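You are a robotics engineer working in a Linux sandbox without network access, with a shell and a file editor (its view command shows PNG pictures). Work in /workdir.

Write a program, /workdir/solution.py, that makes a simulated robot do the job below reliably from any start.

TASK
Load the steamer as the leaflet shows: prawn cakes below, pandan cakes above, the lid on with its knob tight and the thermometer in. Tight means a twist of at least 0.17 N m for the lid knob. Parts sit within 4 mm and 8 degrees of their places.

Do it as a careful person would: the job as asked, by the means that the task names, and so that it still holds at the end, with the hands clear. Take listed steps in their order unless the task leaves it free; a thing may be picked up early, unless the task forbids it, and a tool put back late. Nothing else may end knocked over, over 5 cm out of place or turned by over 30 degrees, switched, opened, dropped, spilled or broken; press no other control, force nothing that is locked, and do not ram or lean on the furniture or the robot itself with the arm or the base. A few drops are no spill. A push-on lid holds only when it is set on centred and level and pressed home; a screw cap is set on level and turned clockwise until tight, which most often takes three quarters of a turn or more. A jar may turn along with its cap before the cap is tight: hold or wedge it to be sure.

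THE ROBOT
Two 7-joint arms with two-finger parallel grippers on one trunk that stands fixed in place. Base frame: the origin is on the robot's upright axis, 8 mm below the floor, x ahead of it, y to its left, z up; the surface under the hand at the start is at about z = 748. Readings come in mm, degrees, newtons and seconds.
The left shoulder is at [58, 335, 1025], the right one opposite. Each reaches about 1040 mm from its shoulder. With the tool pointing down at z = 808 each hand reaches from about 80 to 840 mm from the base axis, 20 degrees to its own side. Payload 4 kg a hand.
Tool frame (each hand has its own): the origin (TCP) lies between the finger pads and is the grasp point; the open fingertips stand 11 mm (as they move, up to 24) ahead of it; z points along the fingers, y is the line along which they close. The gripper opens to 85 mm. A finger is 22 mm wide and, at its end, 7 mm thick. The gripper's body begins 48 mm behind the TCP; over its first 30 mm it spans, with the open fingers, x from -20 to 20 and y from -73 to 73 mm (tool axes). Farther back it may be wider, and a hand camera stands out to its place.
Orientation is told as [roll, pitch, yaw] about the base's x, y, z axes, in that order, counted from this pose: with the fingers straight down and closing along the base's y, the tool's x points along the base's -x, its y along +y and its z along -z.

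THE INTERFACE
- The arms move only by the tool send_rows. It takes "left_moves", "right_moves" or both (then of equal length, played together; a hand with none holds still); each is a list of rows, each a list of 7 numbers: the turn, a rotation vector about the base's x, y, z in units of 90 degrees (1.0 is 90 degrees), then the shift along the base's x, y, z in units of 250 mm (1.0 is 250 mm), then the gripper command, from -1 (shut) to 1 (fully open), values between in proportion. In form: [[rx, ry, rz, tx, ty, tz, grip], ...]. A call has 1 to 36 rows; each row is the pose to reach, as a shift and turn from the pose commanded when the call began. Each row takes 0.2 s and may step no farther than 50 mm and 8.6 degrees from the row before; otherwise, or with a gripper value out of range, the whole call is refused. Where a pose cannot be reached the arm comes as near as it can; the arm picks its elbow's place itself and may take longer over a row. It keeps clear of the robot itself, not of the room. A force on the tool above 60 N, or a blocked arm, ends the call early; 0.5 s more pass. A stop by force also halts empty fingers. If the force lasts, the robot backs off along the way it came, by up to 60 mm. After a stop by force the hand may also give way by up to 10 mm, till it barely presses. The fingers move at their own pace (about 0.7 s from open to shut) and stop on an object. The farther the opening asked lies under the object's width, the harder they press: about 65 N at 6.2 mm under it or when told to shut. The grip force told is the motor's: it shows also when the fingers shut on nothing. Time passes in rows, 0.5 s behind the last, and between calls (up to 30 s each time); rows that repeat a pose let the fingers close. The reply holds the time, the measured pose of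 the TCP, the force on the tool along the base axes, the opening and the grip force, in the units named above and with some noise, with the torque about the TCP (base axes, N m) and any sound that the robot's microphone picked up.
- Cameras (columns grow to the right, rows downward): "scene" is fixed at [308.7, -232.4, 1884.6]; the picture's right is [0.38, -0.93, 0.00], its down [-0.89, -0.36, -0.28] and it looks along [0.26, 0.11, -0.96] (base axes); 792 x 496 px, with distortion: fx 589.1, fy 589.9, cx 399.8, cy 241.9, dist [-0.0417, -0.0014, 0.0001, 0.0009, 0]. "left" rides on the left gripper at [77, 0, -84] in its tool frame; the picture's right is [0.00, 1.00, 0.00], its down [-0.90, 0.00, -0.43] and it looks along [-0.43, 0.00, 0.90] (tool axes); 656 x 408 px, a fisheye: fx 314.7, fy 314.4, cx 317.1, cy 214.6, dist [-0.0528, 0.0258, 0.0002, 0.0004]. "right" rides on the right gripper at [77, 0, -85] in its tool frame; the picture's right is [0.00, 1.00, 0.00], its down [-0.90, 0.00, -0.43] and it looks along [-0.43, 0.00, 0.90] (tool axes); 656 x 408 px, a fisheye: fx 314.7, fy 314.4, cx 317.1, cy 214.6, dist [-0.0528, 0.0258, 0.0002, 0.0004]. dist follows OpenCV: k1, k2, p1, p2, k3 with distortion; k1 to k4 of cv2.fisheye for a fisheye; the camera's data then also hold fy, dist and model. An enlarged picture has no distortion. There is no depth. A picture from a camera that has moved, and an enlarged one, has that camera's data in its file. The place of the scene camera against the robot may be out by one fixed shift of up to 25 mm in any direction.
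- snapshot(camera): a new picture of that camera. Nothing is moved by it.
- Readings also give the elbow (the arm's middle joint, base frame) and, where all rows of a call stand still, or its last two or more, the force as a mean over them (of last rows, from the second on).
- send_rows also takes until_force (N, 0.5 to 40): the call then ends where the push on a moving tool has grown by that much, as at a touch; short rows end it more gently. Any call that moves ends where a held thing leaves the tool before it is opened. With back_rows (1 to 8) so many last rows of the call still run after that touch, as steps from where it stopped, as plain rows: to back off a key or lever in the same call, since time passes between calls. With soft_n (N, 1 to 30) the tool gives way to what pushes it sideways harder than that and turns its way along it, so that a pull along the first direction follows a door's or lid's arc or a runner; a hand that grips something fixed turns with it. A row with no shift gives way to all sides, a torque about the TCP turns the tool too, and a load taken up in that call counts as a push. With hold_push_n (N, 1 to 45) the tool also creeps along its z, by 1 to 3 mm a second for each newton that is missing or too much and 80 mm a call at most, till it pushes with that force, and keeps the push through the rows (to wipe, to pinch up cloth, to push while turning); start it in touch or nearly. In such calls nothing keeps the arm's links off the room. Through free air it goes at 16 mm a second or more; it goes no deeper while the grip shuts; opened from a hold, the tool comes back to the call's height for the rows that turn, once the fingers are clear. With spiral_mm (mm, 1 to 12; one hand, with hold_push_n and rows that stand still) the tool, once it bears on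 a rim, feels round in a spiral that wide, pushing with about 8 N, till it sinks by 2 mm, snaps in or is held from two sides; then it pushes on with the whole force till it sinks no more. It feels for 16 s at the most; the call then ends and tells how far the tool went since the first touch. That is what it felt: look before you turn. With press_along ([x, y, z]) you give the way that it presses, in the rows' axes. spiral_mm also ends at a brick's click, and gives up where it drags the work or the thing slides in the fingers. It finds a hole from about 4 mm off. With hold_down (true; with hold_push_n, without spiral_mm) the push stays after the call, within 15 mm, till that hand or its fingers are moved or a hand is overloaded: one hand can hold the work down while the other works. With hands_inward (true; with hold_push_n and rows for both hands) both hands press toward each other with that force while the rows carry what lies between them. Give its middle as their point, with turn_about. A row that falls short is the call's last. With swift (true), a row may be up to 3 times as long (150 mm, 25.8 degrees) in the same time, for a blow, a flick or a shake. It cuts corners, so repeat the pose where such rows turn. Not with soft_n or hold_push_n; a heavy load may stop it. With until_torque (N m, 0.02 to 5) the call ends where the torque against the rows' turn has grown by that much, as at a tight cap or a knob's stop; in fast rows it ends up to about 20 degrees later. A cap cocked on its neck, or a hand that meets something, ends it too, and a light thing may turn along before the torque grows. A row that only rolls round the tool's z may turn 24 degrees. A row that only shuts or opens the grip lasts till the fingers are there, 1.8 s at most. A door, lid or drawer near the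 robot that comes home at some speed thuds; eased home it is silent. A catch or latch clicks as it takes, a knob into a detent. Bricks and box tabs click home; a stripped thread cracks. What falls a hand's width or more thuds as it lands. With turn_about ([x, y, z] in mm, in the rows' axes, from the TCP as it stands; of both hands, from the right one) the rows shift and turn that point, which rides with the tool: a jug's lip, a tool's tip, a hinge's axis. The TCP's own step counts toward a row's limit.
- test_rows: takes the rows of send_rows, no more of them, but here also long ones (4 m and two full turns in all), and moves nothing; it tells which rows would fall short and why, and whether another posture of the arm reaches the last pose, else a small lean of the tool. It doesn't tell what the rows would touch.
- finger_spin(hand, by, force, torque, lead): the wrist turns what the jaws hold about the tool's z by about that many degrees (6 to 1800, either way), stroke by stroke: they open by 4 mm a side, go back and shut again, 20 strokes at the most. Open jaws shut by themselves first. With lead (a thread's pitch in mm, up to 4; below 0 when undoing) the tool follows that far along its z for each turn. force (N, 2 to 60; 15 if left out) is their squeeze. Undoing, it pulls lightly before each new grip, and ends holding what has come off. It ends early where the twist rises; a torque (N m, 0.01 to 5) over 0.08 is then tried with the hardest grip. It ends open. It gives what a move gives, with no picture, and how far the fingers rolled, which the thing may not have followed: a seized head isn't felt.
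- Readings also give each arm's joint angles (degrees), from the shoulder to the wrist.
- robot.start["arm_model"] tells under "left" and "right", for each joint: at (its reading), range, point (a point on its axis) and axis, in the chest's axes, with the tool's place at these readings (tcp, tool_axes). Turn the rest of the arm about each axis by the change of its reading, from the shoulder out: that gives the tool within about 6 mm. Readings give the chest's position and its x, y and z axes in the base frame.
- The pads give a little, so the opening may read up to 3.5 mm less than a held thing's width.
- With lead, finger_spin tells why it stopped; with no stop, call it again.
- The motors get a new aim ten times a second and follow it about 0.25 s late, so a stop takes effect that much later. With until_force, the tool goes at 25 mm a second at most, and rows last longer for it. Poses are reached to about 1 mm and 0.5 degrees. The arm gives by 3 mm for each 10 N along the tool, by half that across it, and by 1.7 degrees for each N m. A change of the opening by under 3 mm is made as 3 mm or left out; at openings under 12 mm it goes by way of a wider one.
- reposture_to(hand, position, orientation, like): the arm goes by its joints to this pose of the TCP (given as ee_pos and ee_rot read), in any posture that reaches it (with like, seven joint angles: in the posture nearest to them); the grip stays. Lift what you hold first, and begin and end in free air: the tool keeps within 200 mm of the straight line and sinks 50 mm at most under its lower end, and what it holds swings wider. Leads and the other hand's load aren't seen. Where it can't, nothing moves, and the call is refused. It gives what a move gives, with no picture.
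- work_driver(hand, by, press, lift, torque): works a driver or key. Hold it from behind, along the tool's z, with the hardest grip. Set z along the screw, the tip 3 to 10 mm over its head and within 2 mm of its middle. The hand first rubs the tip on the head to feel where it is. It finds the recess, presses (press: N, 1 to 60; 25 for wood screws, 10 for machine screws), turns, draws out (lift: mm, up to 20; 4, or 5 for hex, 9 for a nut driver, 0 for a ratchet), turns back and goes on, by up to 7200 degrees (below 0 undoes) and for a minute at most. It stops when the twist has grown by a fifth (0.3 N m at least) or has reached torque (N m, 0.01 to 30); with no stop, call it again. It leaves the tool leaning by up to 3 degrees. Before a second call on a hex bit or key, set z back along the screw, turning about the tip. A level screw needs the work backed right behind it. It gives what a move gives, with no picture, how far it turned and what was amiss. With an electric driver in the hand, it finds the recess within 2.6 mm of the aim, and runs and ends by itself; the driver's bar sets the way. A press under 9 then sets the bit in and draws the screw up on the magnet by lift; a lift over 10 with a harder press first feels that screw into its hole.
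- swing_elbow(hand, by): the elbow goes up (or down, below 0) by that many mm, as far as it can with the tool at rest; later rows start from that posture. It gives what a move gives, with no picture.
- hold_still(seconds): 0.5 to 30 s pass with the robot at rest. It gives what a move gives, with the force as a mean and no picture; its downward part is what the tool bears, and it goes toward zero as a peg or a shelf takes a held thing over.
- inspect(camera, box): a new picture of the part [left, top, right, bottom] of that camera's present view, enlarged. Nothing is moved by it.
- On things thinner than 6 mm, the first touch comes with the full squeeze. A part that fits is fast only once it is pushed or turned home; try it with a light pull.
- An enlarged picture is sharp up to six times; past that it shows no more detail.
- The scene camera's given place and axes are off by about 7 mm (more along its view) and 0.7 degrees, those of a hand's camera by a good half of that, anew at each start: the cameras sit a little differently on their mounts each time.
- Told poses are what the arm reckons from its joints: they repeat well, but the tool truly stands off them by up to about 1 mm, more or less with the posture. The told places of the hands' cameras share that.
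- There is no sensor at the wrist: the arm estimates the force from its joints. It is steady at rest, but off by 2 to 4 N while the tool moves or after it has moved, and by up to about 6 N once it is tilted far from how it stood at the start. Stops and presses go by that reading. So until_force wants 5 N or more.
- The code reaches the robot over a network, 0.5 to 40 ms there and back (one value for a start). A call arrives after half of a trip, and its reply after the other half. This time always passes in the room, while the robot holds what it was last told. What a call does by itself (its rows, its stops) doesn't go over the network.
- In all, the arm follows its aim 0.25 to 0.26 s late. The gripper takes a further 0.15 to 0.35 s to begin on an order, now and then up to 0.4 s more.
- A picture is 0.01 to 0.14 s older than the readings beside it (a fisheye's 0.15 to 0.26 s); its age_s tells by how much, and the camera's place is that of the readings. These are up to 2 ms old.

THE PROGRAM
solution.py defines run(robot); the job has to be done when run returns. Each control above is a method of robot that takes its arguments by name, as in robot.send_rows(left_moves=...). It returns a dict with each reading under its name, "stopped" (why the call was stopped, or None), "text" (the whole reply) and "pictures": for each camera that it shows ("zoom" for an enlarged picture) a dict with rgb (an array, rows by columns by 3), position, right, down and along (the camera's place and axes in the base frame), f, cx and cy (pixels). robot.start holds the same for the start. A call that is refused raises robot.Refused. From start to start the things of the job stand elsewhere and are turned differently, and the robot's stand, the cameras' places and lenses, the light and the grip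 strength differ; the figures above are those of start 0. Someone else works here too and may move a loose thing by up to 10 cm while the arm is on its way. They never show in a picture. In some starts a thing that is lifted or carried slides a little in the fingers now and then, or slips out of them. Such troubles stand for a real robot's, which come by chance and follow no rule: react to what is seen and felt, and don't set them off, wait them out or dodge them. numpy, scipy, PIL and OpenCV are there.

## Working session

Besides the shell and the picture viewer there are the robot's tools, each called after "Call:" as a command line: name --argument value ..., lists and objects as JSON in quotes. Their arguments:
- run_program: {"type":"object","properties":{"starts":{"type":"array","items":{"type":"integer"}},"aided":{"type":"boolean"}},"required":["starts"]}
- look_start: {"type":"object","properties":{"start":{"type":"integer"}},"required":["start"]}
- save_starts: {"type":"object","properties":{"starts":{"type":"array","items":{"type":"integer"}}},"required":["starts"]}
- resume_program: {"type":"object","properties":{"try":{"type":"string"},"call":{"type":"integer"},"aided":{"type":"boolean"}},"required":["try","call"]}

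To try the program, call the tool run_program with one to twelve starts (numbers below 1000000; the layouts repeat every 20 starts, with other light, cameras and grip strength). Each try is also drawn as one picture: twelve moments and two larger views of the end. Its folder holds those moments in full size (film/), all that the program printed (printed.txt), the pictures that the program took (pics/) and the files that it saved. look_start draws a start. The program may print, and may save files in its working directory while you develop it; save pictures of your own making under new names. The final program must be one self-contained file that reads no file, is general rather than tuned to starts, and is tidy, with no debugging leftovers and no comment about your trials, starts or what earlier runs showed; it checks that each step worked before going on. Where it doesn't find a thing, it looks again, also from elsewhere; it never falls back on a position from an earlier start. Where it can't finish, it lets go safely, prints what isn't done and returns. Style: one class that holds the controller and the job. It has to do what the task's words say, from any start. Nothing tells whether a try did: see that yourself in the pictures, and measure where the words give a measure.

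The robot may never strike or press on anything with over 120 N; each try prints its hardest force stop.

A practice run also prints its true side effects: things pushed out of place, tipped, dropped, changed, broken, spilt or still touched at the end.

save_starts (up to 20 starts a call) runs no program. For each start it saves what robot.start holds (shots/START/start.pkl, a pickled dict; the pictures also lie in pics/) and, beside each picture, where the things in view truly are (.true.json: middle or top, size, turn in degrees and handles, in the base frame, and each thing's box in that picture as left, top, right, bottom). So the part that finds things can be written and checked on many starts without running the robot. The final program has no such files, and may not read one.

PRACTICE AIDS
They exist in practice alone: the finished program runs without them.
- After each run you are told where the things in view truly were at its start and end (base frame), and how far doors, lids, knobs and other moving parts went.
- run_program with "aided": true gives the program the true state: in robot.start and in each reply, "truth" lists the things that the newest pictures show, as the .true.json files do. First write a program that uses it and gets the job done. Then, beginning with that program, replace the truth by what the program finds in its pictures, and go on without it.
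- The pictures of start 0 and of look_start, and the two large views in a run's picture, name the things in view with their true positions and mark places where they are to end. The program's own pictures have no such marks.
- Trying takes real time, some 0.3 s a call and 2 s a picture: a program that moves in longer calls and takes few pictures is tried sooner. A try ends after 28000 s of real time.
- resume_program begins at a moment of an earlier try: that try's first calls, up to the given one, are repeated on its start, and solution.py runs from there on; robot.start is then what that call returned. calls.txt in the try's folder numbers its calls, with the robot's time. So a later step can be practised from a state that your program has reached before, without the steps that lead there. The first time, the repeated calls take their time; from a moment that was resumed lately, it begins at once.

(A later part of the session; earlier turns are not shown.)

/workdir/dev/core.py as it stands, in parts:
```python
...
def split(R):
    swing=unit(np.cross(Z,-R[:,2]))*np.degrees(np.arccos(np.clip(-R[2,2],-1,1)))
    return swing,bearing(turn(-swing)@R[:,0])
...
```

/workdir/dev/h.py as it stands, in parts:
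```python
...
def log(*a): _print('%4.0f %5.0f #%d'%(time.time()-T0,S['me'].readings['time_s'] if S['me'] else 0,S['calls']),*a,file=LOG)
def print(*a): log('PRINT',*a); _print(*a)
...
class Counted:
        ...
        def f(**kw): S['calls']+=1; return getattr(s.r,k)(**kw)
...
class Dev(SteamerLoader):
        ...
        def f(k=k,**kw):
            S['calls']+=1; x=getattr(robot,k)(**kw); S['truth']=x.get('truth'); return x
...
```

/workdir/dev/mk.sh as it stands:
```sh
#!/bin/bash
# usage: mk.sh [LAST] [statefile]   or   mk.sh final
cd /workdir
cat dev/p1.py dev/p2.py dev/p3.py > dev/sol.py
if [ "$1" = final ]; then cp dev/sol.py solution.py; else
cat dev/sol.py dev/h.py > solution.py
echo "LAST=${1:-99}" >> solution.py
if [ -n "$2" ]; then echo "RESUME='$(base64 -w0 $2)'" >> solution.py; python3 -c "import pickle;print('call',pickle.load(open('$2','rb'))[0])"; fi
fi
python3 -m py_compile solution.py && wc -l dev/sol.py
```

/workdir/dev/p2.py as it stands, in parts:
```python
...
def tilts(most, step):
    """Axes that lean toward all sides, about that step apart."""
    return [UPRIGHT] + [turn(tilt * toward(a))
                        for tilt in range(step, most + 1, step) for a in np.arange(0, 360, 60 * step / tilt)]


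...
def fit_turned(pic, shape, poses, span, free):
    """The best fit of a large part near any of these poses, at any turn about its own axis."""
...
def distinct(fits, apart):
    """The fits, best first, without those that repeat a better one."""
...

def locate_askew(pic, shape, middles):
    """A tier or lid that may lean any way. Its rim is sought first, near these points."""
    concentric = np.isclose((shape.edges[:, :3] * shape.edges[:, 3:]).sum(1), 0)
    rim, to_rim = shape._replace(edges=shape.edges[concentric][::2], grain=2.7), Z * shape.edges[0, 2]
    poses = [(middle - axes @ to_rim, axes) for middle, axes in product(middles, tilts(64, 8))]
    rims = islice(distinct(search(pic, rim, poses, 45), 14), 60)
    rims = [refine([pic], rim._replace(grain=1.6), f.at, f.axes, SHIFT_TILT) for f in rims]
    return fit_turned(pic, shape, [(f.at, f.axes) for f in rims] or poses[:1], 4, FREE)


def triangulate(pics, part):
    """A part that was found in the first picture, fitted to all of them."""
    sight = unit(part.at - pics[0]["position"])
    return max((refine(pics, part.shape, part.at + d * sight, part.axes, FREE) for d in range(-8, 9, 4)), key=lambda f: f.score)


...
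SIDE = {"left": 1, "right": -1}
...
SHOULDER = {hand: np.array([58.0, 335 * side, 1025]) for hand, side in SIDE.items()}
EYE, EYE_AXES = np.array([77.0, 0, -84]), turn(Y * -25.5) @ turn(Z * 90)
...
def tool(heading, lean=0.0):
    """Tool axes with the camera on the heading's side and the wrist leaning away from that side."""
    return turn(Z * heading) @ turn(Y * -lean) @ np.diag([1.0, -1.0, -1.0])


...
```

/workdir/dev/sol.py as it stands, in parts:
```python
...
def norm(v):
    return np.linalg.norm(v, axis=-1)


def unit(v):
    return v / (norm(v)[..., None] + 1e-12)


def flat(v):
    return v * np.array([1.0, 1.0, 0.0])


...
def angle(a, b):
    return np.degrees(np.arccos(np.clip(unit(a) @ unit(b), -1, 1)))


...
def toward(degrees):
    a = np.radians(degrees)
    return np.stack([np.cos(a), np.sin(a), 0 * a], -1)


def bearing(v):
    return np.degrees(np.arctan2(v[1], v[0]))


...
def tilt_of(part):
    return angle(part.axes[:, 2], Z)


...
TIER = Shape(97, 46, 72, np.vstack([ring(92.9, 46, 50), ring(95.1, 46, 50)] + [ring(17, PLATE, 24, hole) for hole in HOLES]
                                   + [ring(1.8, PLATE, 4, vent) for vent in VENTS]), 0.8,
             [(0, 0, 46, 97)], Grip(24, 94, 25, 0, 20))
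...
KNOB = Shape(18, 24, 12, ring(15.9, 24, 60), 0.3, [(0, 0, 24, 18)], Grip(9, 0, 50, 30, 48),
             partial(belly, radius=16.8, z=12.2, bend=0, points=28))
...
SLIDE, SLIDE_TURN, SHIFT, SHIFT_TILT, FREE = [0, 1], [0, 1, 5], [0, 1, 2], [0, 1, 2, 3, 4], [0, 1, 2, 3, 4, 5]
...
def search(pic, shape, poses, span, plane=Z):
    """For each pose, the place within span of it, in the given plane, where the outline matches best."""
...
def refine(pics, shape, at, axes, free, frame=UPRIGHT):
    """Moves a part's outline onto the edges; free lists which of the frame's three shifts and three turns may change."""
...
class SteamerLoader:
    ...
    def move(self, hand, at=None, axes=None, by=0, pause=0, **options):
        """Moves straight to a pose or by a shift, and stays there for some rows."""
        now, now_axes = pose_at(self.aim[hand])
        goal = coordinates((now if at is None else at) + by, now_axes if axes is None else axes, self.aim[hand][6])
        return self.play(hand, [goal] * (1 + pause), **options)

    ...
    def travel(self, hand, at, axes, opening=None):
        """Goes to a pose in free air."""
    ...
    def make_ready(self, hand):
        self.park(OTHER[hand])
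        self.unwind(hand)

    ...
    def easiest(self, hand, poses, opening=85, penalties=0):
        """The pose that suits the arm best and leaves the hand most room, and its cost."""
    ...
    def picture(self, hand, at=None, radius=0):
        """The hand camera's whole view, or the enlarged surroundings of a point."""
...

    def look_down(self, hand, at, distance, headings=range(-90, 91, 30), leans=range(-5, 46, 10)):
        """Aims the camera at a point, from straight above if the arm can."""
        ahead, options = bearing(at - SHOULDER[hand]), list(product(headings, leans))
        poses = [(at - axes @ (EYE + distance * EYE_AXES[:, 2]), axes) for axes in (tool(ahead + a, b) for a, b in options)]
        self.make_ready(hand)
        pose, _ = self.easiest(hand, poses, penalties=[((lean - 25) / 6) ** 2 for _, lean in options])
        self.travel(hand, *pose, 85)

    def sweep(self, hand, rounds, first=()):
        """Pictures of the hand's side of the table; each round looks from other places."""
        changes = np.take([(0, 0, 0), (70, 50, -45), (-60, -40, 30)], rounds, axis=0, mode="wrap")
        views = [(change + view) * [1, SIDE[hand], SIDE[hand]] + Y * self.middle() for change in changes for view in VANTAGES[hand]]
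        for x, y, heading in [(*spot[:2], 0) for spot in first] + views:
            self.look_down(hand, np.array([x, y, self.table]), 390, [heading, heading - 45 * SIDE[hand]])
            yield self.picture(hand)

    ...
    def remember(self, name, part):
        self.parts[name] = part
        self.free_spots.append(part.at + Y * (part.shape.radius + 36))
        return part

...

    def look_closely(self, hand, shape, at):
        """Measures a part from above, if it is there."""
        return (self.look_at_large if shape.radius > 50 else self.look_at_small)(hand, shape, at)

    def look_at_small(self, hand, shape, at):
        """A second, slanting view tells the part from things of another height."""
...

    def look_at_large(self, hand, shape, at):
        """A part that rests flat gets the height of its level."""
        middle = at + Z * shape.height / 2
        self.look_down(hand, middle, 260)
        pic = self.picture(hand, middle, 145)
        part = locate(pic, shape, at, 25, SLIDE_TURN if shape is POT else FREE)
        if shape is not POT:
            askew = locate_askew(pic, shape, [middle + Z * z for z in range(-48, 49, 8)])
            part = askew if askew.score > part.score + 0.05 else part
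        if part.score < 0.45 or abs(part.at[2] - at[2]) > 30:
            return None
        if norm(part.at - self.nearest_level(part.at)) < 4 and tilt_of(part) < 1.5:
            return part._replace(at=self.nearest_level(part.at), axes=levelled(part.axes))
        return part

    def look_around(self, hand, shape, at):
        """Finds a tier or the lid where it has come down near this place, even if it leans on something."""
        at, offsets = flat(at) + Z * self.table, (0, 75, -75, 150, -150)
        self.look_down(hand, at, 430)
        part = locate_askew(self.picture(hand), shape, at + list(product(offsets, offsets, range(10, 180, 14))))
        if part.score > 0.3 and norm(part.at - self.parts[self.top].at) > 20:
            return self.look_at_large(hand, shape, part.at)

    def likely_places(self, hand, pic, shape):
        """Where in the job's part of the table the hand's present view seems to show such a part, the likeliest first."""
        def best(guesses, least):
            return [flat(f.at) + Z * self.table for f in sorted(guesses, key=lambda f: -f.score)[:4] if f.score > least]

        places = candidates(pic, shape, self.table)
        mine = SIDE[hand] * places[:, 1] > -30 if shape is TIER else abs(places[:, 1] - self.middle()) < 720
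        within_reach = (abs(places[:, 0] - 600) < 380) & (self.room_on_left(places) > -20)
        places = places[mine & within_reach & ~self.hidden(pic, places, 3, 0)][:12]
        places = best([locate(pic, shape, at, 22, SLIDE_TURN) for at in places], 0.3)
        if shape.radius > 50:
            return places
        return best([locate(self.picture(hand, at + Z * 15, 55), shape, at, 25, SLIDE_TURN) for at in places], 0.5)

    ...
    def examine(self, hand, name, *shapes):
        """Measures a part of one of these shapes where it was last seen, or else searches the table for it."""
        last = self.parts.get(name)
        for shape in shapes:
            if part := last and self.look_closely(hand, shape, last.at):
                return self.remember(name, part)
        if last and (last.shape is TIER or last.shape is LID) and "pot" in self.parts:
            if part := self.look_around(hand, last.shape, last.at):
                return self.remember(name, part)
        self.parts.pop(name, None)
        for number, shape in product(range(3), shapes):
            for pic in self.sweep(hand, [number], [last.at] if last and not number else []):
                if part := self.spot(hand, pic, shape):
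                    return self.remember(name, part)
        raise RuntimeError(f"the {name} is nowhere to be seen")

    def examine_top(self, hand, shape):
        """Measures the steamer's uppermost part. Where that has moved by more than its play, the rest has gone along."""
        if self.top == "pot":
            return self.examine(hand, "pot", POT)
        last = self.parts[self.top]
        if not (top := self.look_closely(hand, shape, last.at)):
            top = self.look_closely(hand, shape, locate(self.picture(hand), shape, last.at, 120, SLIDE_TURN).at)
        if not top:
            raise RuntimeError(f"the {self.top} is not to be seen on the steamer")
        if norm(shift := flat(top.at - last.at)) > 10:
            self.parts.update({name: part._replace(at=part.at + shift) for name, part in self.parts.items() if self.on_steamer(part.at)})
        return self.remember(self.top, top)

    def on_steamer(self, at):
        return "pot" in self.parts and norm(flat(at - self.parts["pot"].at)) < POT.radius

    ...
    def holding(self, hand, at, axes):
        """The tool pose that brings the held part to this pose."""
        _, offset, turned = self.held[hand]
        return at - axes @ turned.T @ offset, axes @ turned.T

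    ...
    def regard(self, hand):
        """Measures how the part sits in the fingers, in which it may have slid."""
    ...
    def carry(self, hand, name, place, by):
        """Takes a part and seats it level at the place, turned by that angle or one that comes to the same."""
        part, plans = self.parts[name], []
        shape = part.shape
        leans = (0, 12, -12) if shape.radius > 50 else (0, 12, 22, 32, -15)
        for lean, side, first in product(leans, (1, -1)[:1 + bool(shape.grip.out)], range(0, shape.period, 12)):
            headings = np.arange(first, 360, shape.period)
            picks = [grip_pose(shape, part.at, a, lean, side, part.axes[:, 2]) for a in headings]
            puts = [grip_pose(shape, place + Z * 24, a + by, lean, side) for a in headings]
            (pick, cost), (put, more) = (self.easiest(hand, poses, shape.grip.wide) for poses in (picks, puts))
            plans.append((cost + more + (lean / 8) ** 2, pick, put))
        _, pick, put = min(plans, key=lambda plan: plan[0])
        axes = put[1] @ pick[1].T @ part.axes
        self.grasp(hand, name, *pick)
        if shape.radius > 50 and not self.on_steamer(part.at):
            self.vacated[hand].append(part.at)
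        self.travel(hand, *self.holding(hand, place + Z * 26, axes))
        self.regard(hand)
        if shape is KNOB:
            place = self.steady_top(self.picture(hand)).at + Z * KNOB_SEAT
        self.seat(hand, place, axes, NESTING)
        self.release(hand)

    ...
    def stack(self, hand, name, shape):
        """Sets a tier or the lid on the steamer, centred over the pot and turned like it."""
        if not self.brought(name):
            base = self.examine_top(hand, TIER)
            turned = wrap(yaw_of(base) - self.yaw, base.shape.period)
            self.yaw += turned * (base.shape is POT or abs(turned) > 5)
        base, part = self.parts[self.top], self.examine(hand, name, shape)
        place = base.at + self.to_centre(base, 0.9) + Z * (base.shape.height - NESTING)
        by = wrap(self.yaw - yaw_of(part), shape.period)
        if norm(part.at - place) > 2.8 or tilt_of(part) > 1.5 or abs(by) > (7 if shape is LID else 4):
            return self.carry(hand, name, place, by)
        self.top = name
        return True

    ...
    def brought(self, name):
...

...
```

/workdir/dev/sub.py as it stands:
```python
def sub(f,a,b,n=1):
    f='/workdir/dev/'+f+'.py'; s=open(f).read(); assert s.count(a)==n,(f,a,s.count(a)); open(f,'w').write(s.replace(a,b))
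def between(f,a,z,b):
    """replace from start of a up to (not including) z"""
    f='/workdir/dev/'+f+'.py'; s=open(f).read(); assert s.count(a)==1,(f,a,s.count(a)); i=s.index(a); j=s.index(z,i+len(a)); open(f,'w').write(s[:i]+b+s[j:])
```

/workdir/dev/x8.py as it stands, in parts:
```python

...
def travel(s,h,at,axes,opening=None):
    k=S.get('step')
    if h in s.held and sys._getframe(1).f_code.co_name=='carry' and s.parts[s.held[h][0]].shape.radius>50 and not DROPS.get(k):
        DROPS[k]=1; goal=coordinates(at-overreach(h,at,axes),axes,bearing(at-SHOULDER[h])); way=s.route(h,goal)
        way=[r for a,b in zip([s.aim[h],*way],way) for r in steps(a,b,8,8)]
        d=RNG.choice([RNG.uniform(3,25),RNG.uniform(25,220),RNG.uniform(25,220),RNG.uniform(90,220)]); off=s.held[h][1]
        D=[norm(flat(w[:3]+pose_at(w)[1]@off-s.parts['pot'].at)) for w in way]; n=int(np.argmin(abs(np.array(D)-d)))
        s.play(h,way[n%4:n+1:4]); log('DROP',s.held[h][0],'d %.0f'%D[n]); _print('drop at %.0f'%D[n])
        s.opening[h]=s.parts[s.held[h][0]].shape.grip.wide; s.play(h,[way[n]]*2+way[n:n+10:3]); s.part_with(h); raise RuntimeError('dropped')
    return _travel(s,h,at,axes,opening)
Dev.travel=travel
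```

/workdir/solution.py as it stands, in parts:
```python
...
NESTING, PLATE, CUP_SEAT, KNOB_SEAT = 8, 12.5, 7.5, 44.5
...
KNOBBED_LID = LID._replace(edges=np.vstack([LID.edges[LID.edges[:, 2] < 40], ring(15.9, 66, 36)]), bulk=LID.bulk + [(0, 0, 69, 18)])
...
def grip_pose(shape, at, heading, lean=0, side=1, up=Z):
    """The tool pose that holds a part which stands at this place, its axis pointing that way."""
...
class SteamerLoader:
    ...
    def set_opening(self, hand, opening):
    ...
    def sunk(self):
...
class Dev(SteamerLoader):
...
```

View /workdir/pics/a.png

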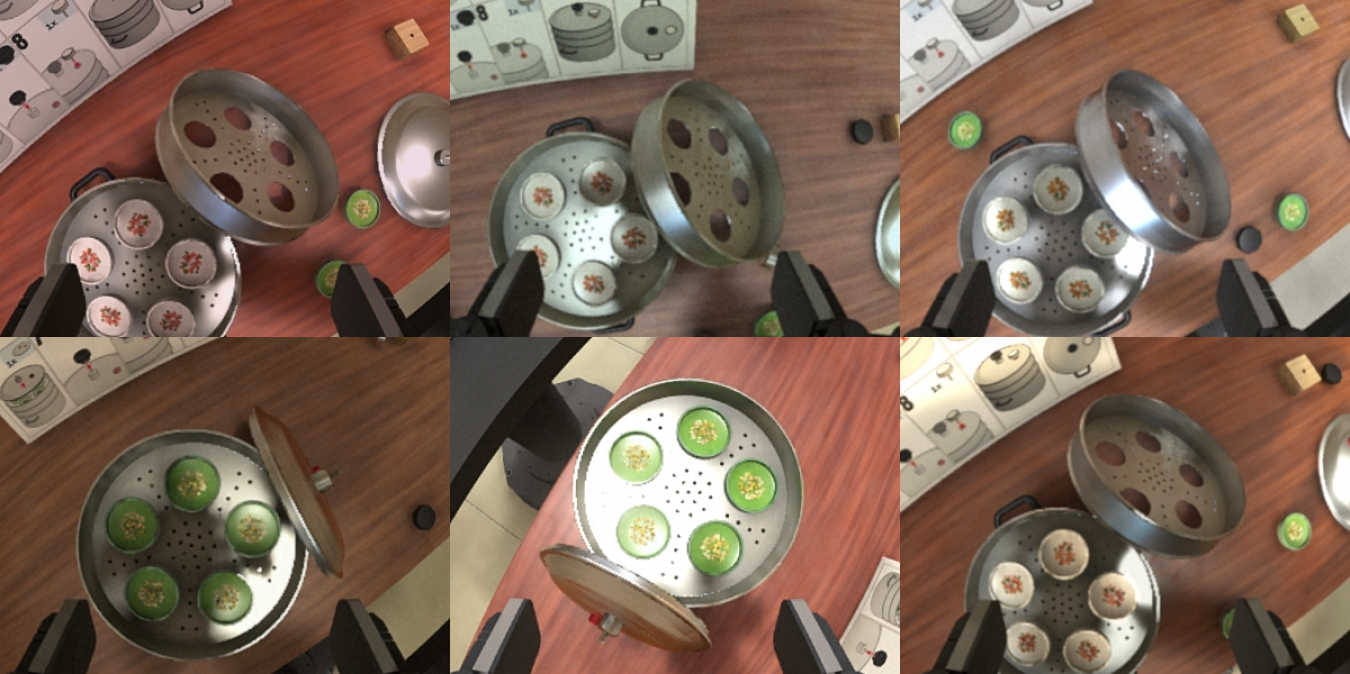

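```bash
cd /workdir/dev; export OMP_NUM_THREADS=1 OPENBLAS_NUM_THREADS=1; cat > ed.py <<'E'
from sub import *
between('p2','def locate_askew','def triangulate','''def locate_askew(pic, shape, middles):
    """A tier or lid that may lean any way, as long as it faces the camera. Its rings are sought first, near these points."""
    def faced(poses):
        return [(at, axes) for at, axes in poses if angle(axes[:, 2], pic["position"] - at) < 55]

    concentric = np.isclose((shape.edges[:, :3] * shape.edges[:, 3:]).sum(1), 0)
    rings = shape._replace(edges=shape.edges[concentric][::2], grain=2.7)
    poses = faced((middle - shape.edges[0, 2] * axes[:, 2], axes) for middle, axes in product(middles, tilts(72, 8)))
    rough = islice(distinct(search(pic, rings, poses, 45), 14), 60)
    fits = [refine([pic], rings._replace(grain=1.6), f.at, f.axes, SHIFT_TILT) for f in rough]
    return fit_turned(pic, shape, faced((f.at, f.axes) for f in fits) or poses[:1], 4, FREE)


''')
between('p3','    def look_down','    def sweep','''    def look_down(self, hand, at, distance, headings=range(-90, 91, 30), leans=range(-5, 46, 10), up=Z):
        """Aims the camera at a point, from straight above or from the given side if the arm can."""
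        ahead = bearing(at - SHOULDER[hand])
        options = [tool(ahead + heading, lean) for heading, lean in product(headings, leans)]
        poses = [(at - axes @ (EYE + distance * EYE_AXES[:, 2]), axes) for axes in options]
        self.make_ready(hand)
        pose, _ = self.easiest(hand, poses, penalties=[(angle(axes @ EYE_AXES[:, 2], -up) / 6) ** 2 for axes in options])
        self.travel(hand, *pose, 85)

''')
sub('p3','''    def look_closely(self, hand, shape, at):
        """Measures a part from above, if it is there."""
        return (self.look_at_large if shape.radius > 50 else self.look_at_small)(hand, shape, at)
''','''    def look_closely(self, hand, shape, at, up=Z):
        """Measures a part from above, if it is there."""
        return self.look_at_large(hand, shape, at, up) if shape.radius > 50 else self.look_at_small(hand, shape, at)
''')
sub('p3','''    def look_at_large(self, hand, shape, at):
        """A part that rests flat gets the height of its level."""
        middle = at + Z * shape.height / 2
        self.look_down(hand, middle, 260)
''','''    def look_at_large(self, hand, shape, at, up):
        """A part that rests flat gets the height of its level."""
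        middle = at + up * shape.height / 2
        self.look_down(hand, middle, 260, up=up)
''')
sub('p3','[middle + Z * z for z in range(-48, 49, 8)]','[middle + depth * pic["along"] for depth in range(-48, 49, 8)]')
between('p3','    def look_around','    def likely_places','''    def look_around(self, hand, shape, first):
        """Finds a tier or the lid near the first places or beside the steamer, on which it may lean."""
        pot, offsets = self.parts["pot"].at, (0, 75, -75, 150, -150)
        for spot in [*first, *pot + 140 * toward(SIDE[hand] * np.array([90, 30, 150]))]:
            spot = flat(spot) + Z * (self.table + 90)
            self.look_down(hand, spot, 360, up=Z + unit(flat(spot - pot)))
            part = locate_askew(self.picture(hand), shape, spot + list(product(offsets, offsets, range(-84, 85, 14))))
            if part.score > 0.45 and norm(part.at - self.parts[self.top].at) > 20:
                if part := self.look_at_large(hand, shape, part.at, part.axes[:, 2]):
                    return part

''')
between('p3','''        last = self.parts.get(name)
        for shape in shapes:''','        raise RuntimeError(f"the {name} is nowhere','''        last = self.parts.get(name)
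        for shape in shapes:
            if part := last and self.look_closely(hand, shape, last.at, last.axes[:, 2]):
                return self.remember(name, part)
        first = [self.parts.pop(name).at] if last else []
        if "pot" in self.parts and shapes[0].radius > 50 and (part := self.look_around(hand, shapes[0], first)):
            return self.remember(name, part)
        for number, shape in product(range(3), shapes):
            for pic in self.sweep(hand, [number], [] if number else first):
                if part := self.spot(hand, pic, shape):
                    return self.remember(name, part)
''')
sub('p3','''        self.travel(hand, *self.holding(hand, place + Z * 26, axes))
        self.regard(hand)
        if shape is KNOB''','''        if tilt_of(part) > 10:
            self.move(hand, by=Z * 1.2 * tilt_of(part), shift=15)
        self.travel(hand, *self.holding(hand, place + Z * 26, axes))
        self.regard(hand)
        if shape is KNOB''')
sub('p3','''        if shape.radius > 50 and not self.on_steamer(part.at):
''','''        if shape.radius > 50 and part.at[2] < self.table + 4:
''')
sub('p3','''        if not self.brought(name):
            base = self.examine_top(hand, TIER)
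''','''        if not (covered := self.brought(name)):
            base = self.examine_top(hand, TIER)
''')
sub('p3','''        base, part = self.parts[self.top], self.examine(hand, name, shape)
''','''        base, part = self.parts[self.top], self.examine(hand, name, shape)
        if covered and not self.brought(name):
            return False
''')
sub('p3','if norm(shift := flat(top.at - last.at)) > 10:','if norm(shift := flat(top.at - last.at)) > (2.5 if shape is TIER else 10 + 3 * tilt_of(top)):')
E
python3 ed.py; ./mk.sh; cat > v9.py <<'E'
import glob,re,numpy as np
out=[]
for d in sorted(glob.glob('/workdir/runs/05[237]_*')+glob.glob('/workdir/runs/061_*')):
    last={}; m=[]
    for l in open(d+'/log.txt'):
        if ' STEP ' in l: st=int(l.split('STEP')[1].split()[0])
        if 'locate look_closely steamer tier' in l and st>2:
            p=np.array(re.search(r'\[(.*?)\]',l)[1].split(),float); k=round(p[2]/19)
            if p[2]>785:
                k=[j for j in last if abs(last[j][2]-p[2])<6]
                if k: m.append(np.hypot(*(last[k[0]]-p)[:2]))
                last[k[0] if k else len(last)]=p
    out.append('%s:%.1f'%(d[-3:],max(m,default=0)))
print(*out)
E
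python3 v9.py
```

```text
1534 dev/sol.py
400:1.2 401:0.6 402:0.6 403:1.9 404:2.1 405:0.9 406:0.7 407:1.7 408:0.3 409:0.9 410:0.9 411:0.4 412:0.7 413:0.3 414:0.5 415:1.7 416:1.0 417:0.4 418:0.4 419:0.7 433:0.7 435:0.6 437:1.5 439:0.3 400:0.9 402:0.8 403:2.4 404:2.3 409:0.5 410:0.8 411:0.6 412:0.6 414:0.9 416:0.0 418:0.7 435:0.9 402:0.5 403:1.9 404:1.7 406:0.4 407:0.9 408:1.0 409:1.3 410:0.6 411:0.8 412:0.7 414:1.3 417:0.6
```

```bash
cd /workdir/dev; export OMP_NUM_THREADS=1 OPENBLAS_NUM_THREADS=1; cat > ed.py <<'E'
from sub import *
sub('p3','(2.5 if shape is TIER','(3 if shape is TIER')
sub('x8','d=RNG.choice([RNG.uniform(3,25),RNG.uniform(25,220),RNG.uniform(25,220),RNG.uniform(90,220)])','d=RNG.uniform(40,170)')
sub('x8','and not DROPS.get(k):','and not DROPS.get(k) and k>3:')
E
python3 ed.py; cat >> x8.py <<'E'
_st=Dev.straighten_lid
def straighten_lid(s):
    if not DROPS.get('st'):
        DROPS['st']=1; lid=s.examine_top('right',KNOBBED_LID); knob=lid.at+Z*KNOB_SEAT-s.sunk()
        pose,_=s.easiest('right',[grip_pose(KNOB,knob+Z*24,a,l) for a in range(-90,91,15) for l in(0,12)],48)
        s.travel('right',*pose,48); s.move('right',by=Z*-24); s.set_opening('right',30); s.move('right',by=Z*13,shift=4)
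        d=RNG.uniform(4,12); s.move('right',by=d*toward(RNG.uniform(0,360))); s.move('right',by=Z*-4); s.set_opening('right',48); s.move('right',by=Z*30); _print('lid off by %.0f'%d)
    return _st(s)
Dev.straighten_lid=straighten_lid
E
./mk.sh 11; cat x8.py >> ../solution.py
```

```text
1534 dev/sol.py
```

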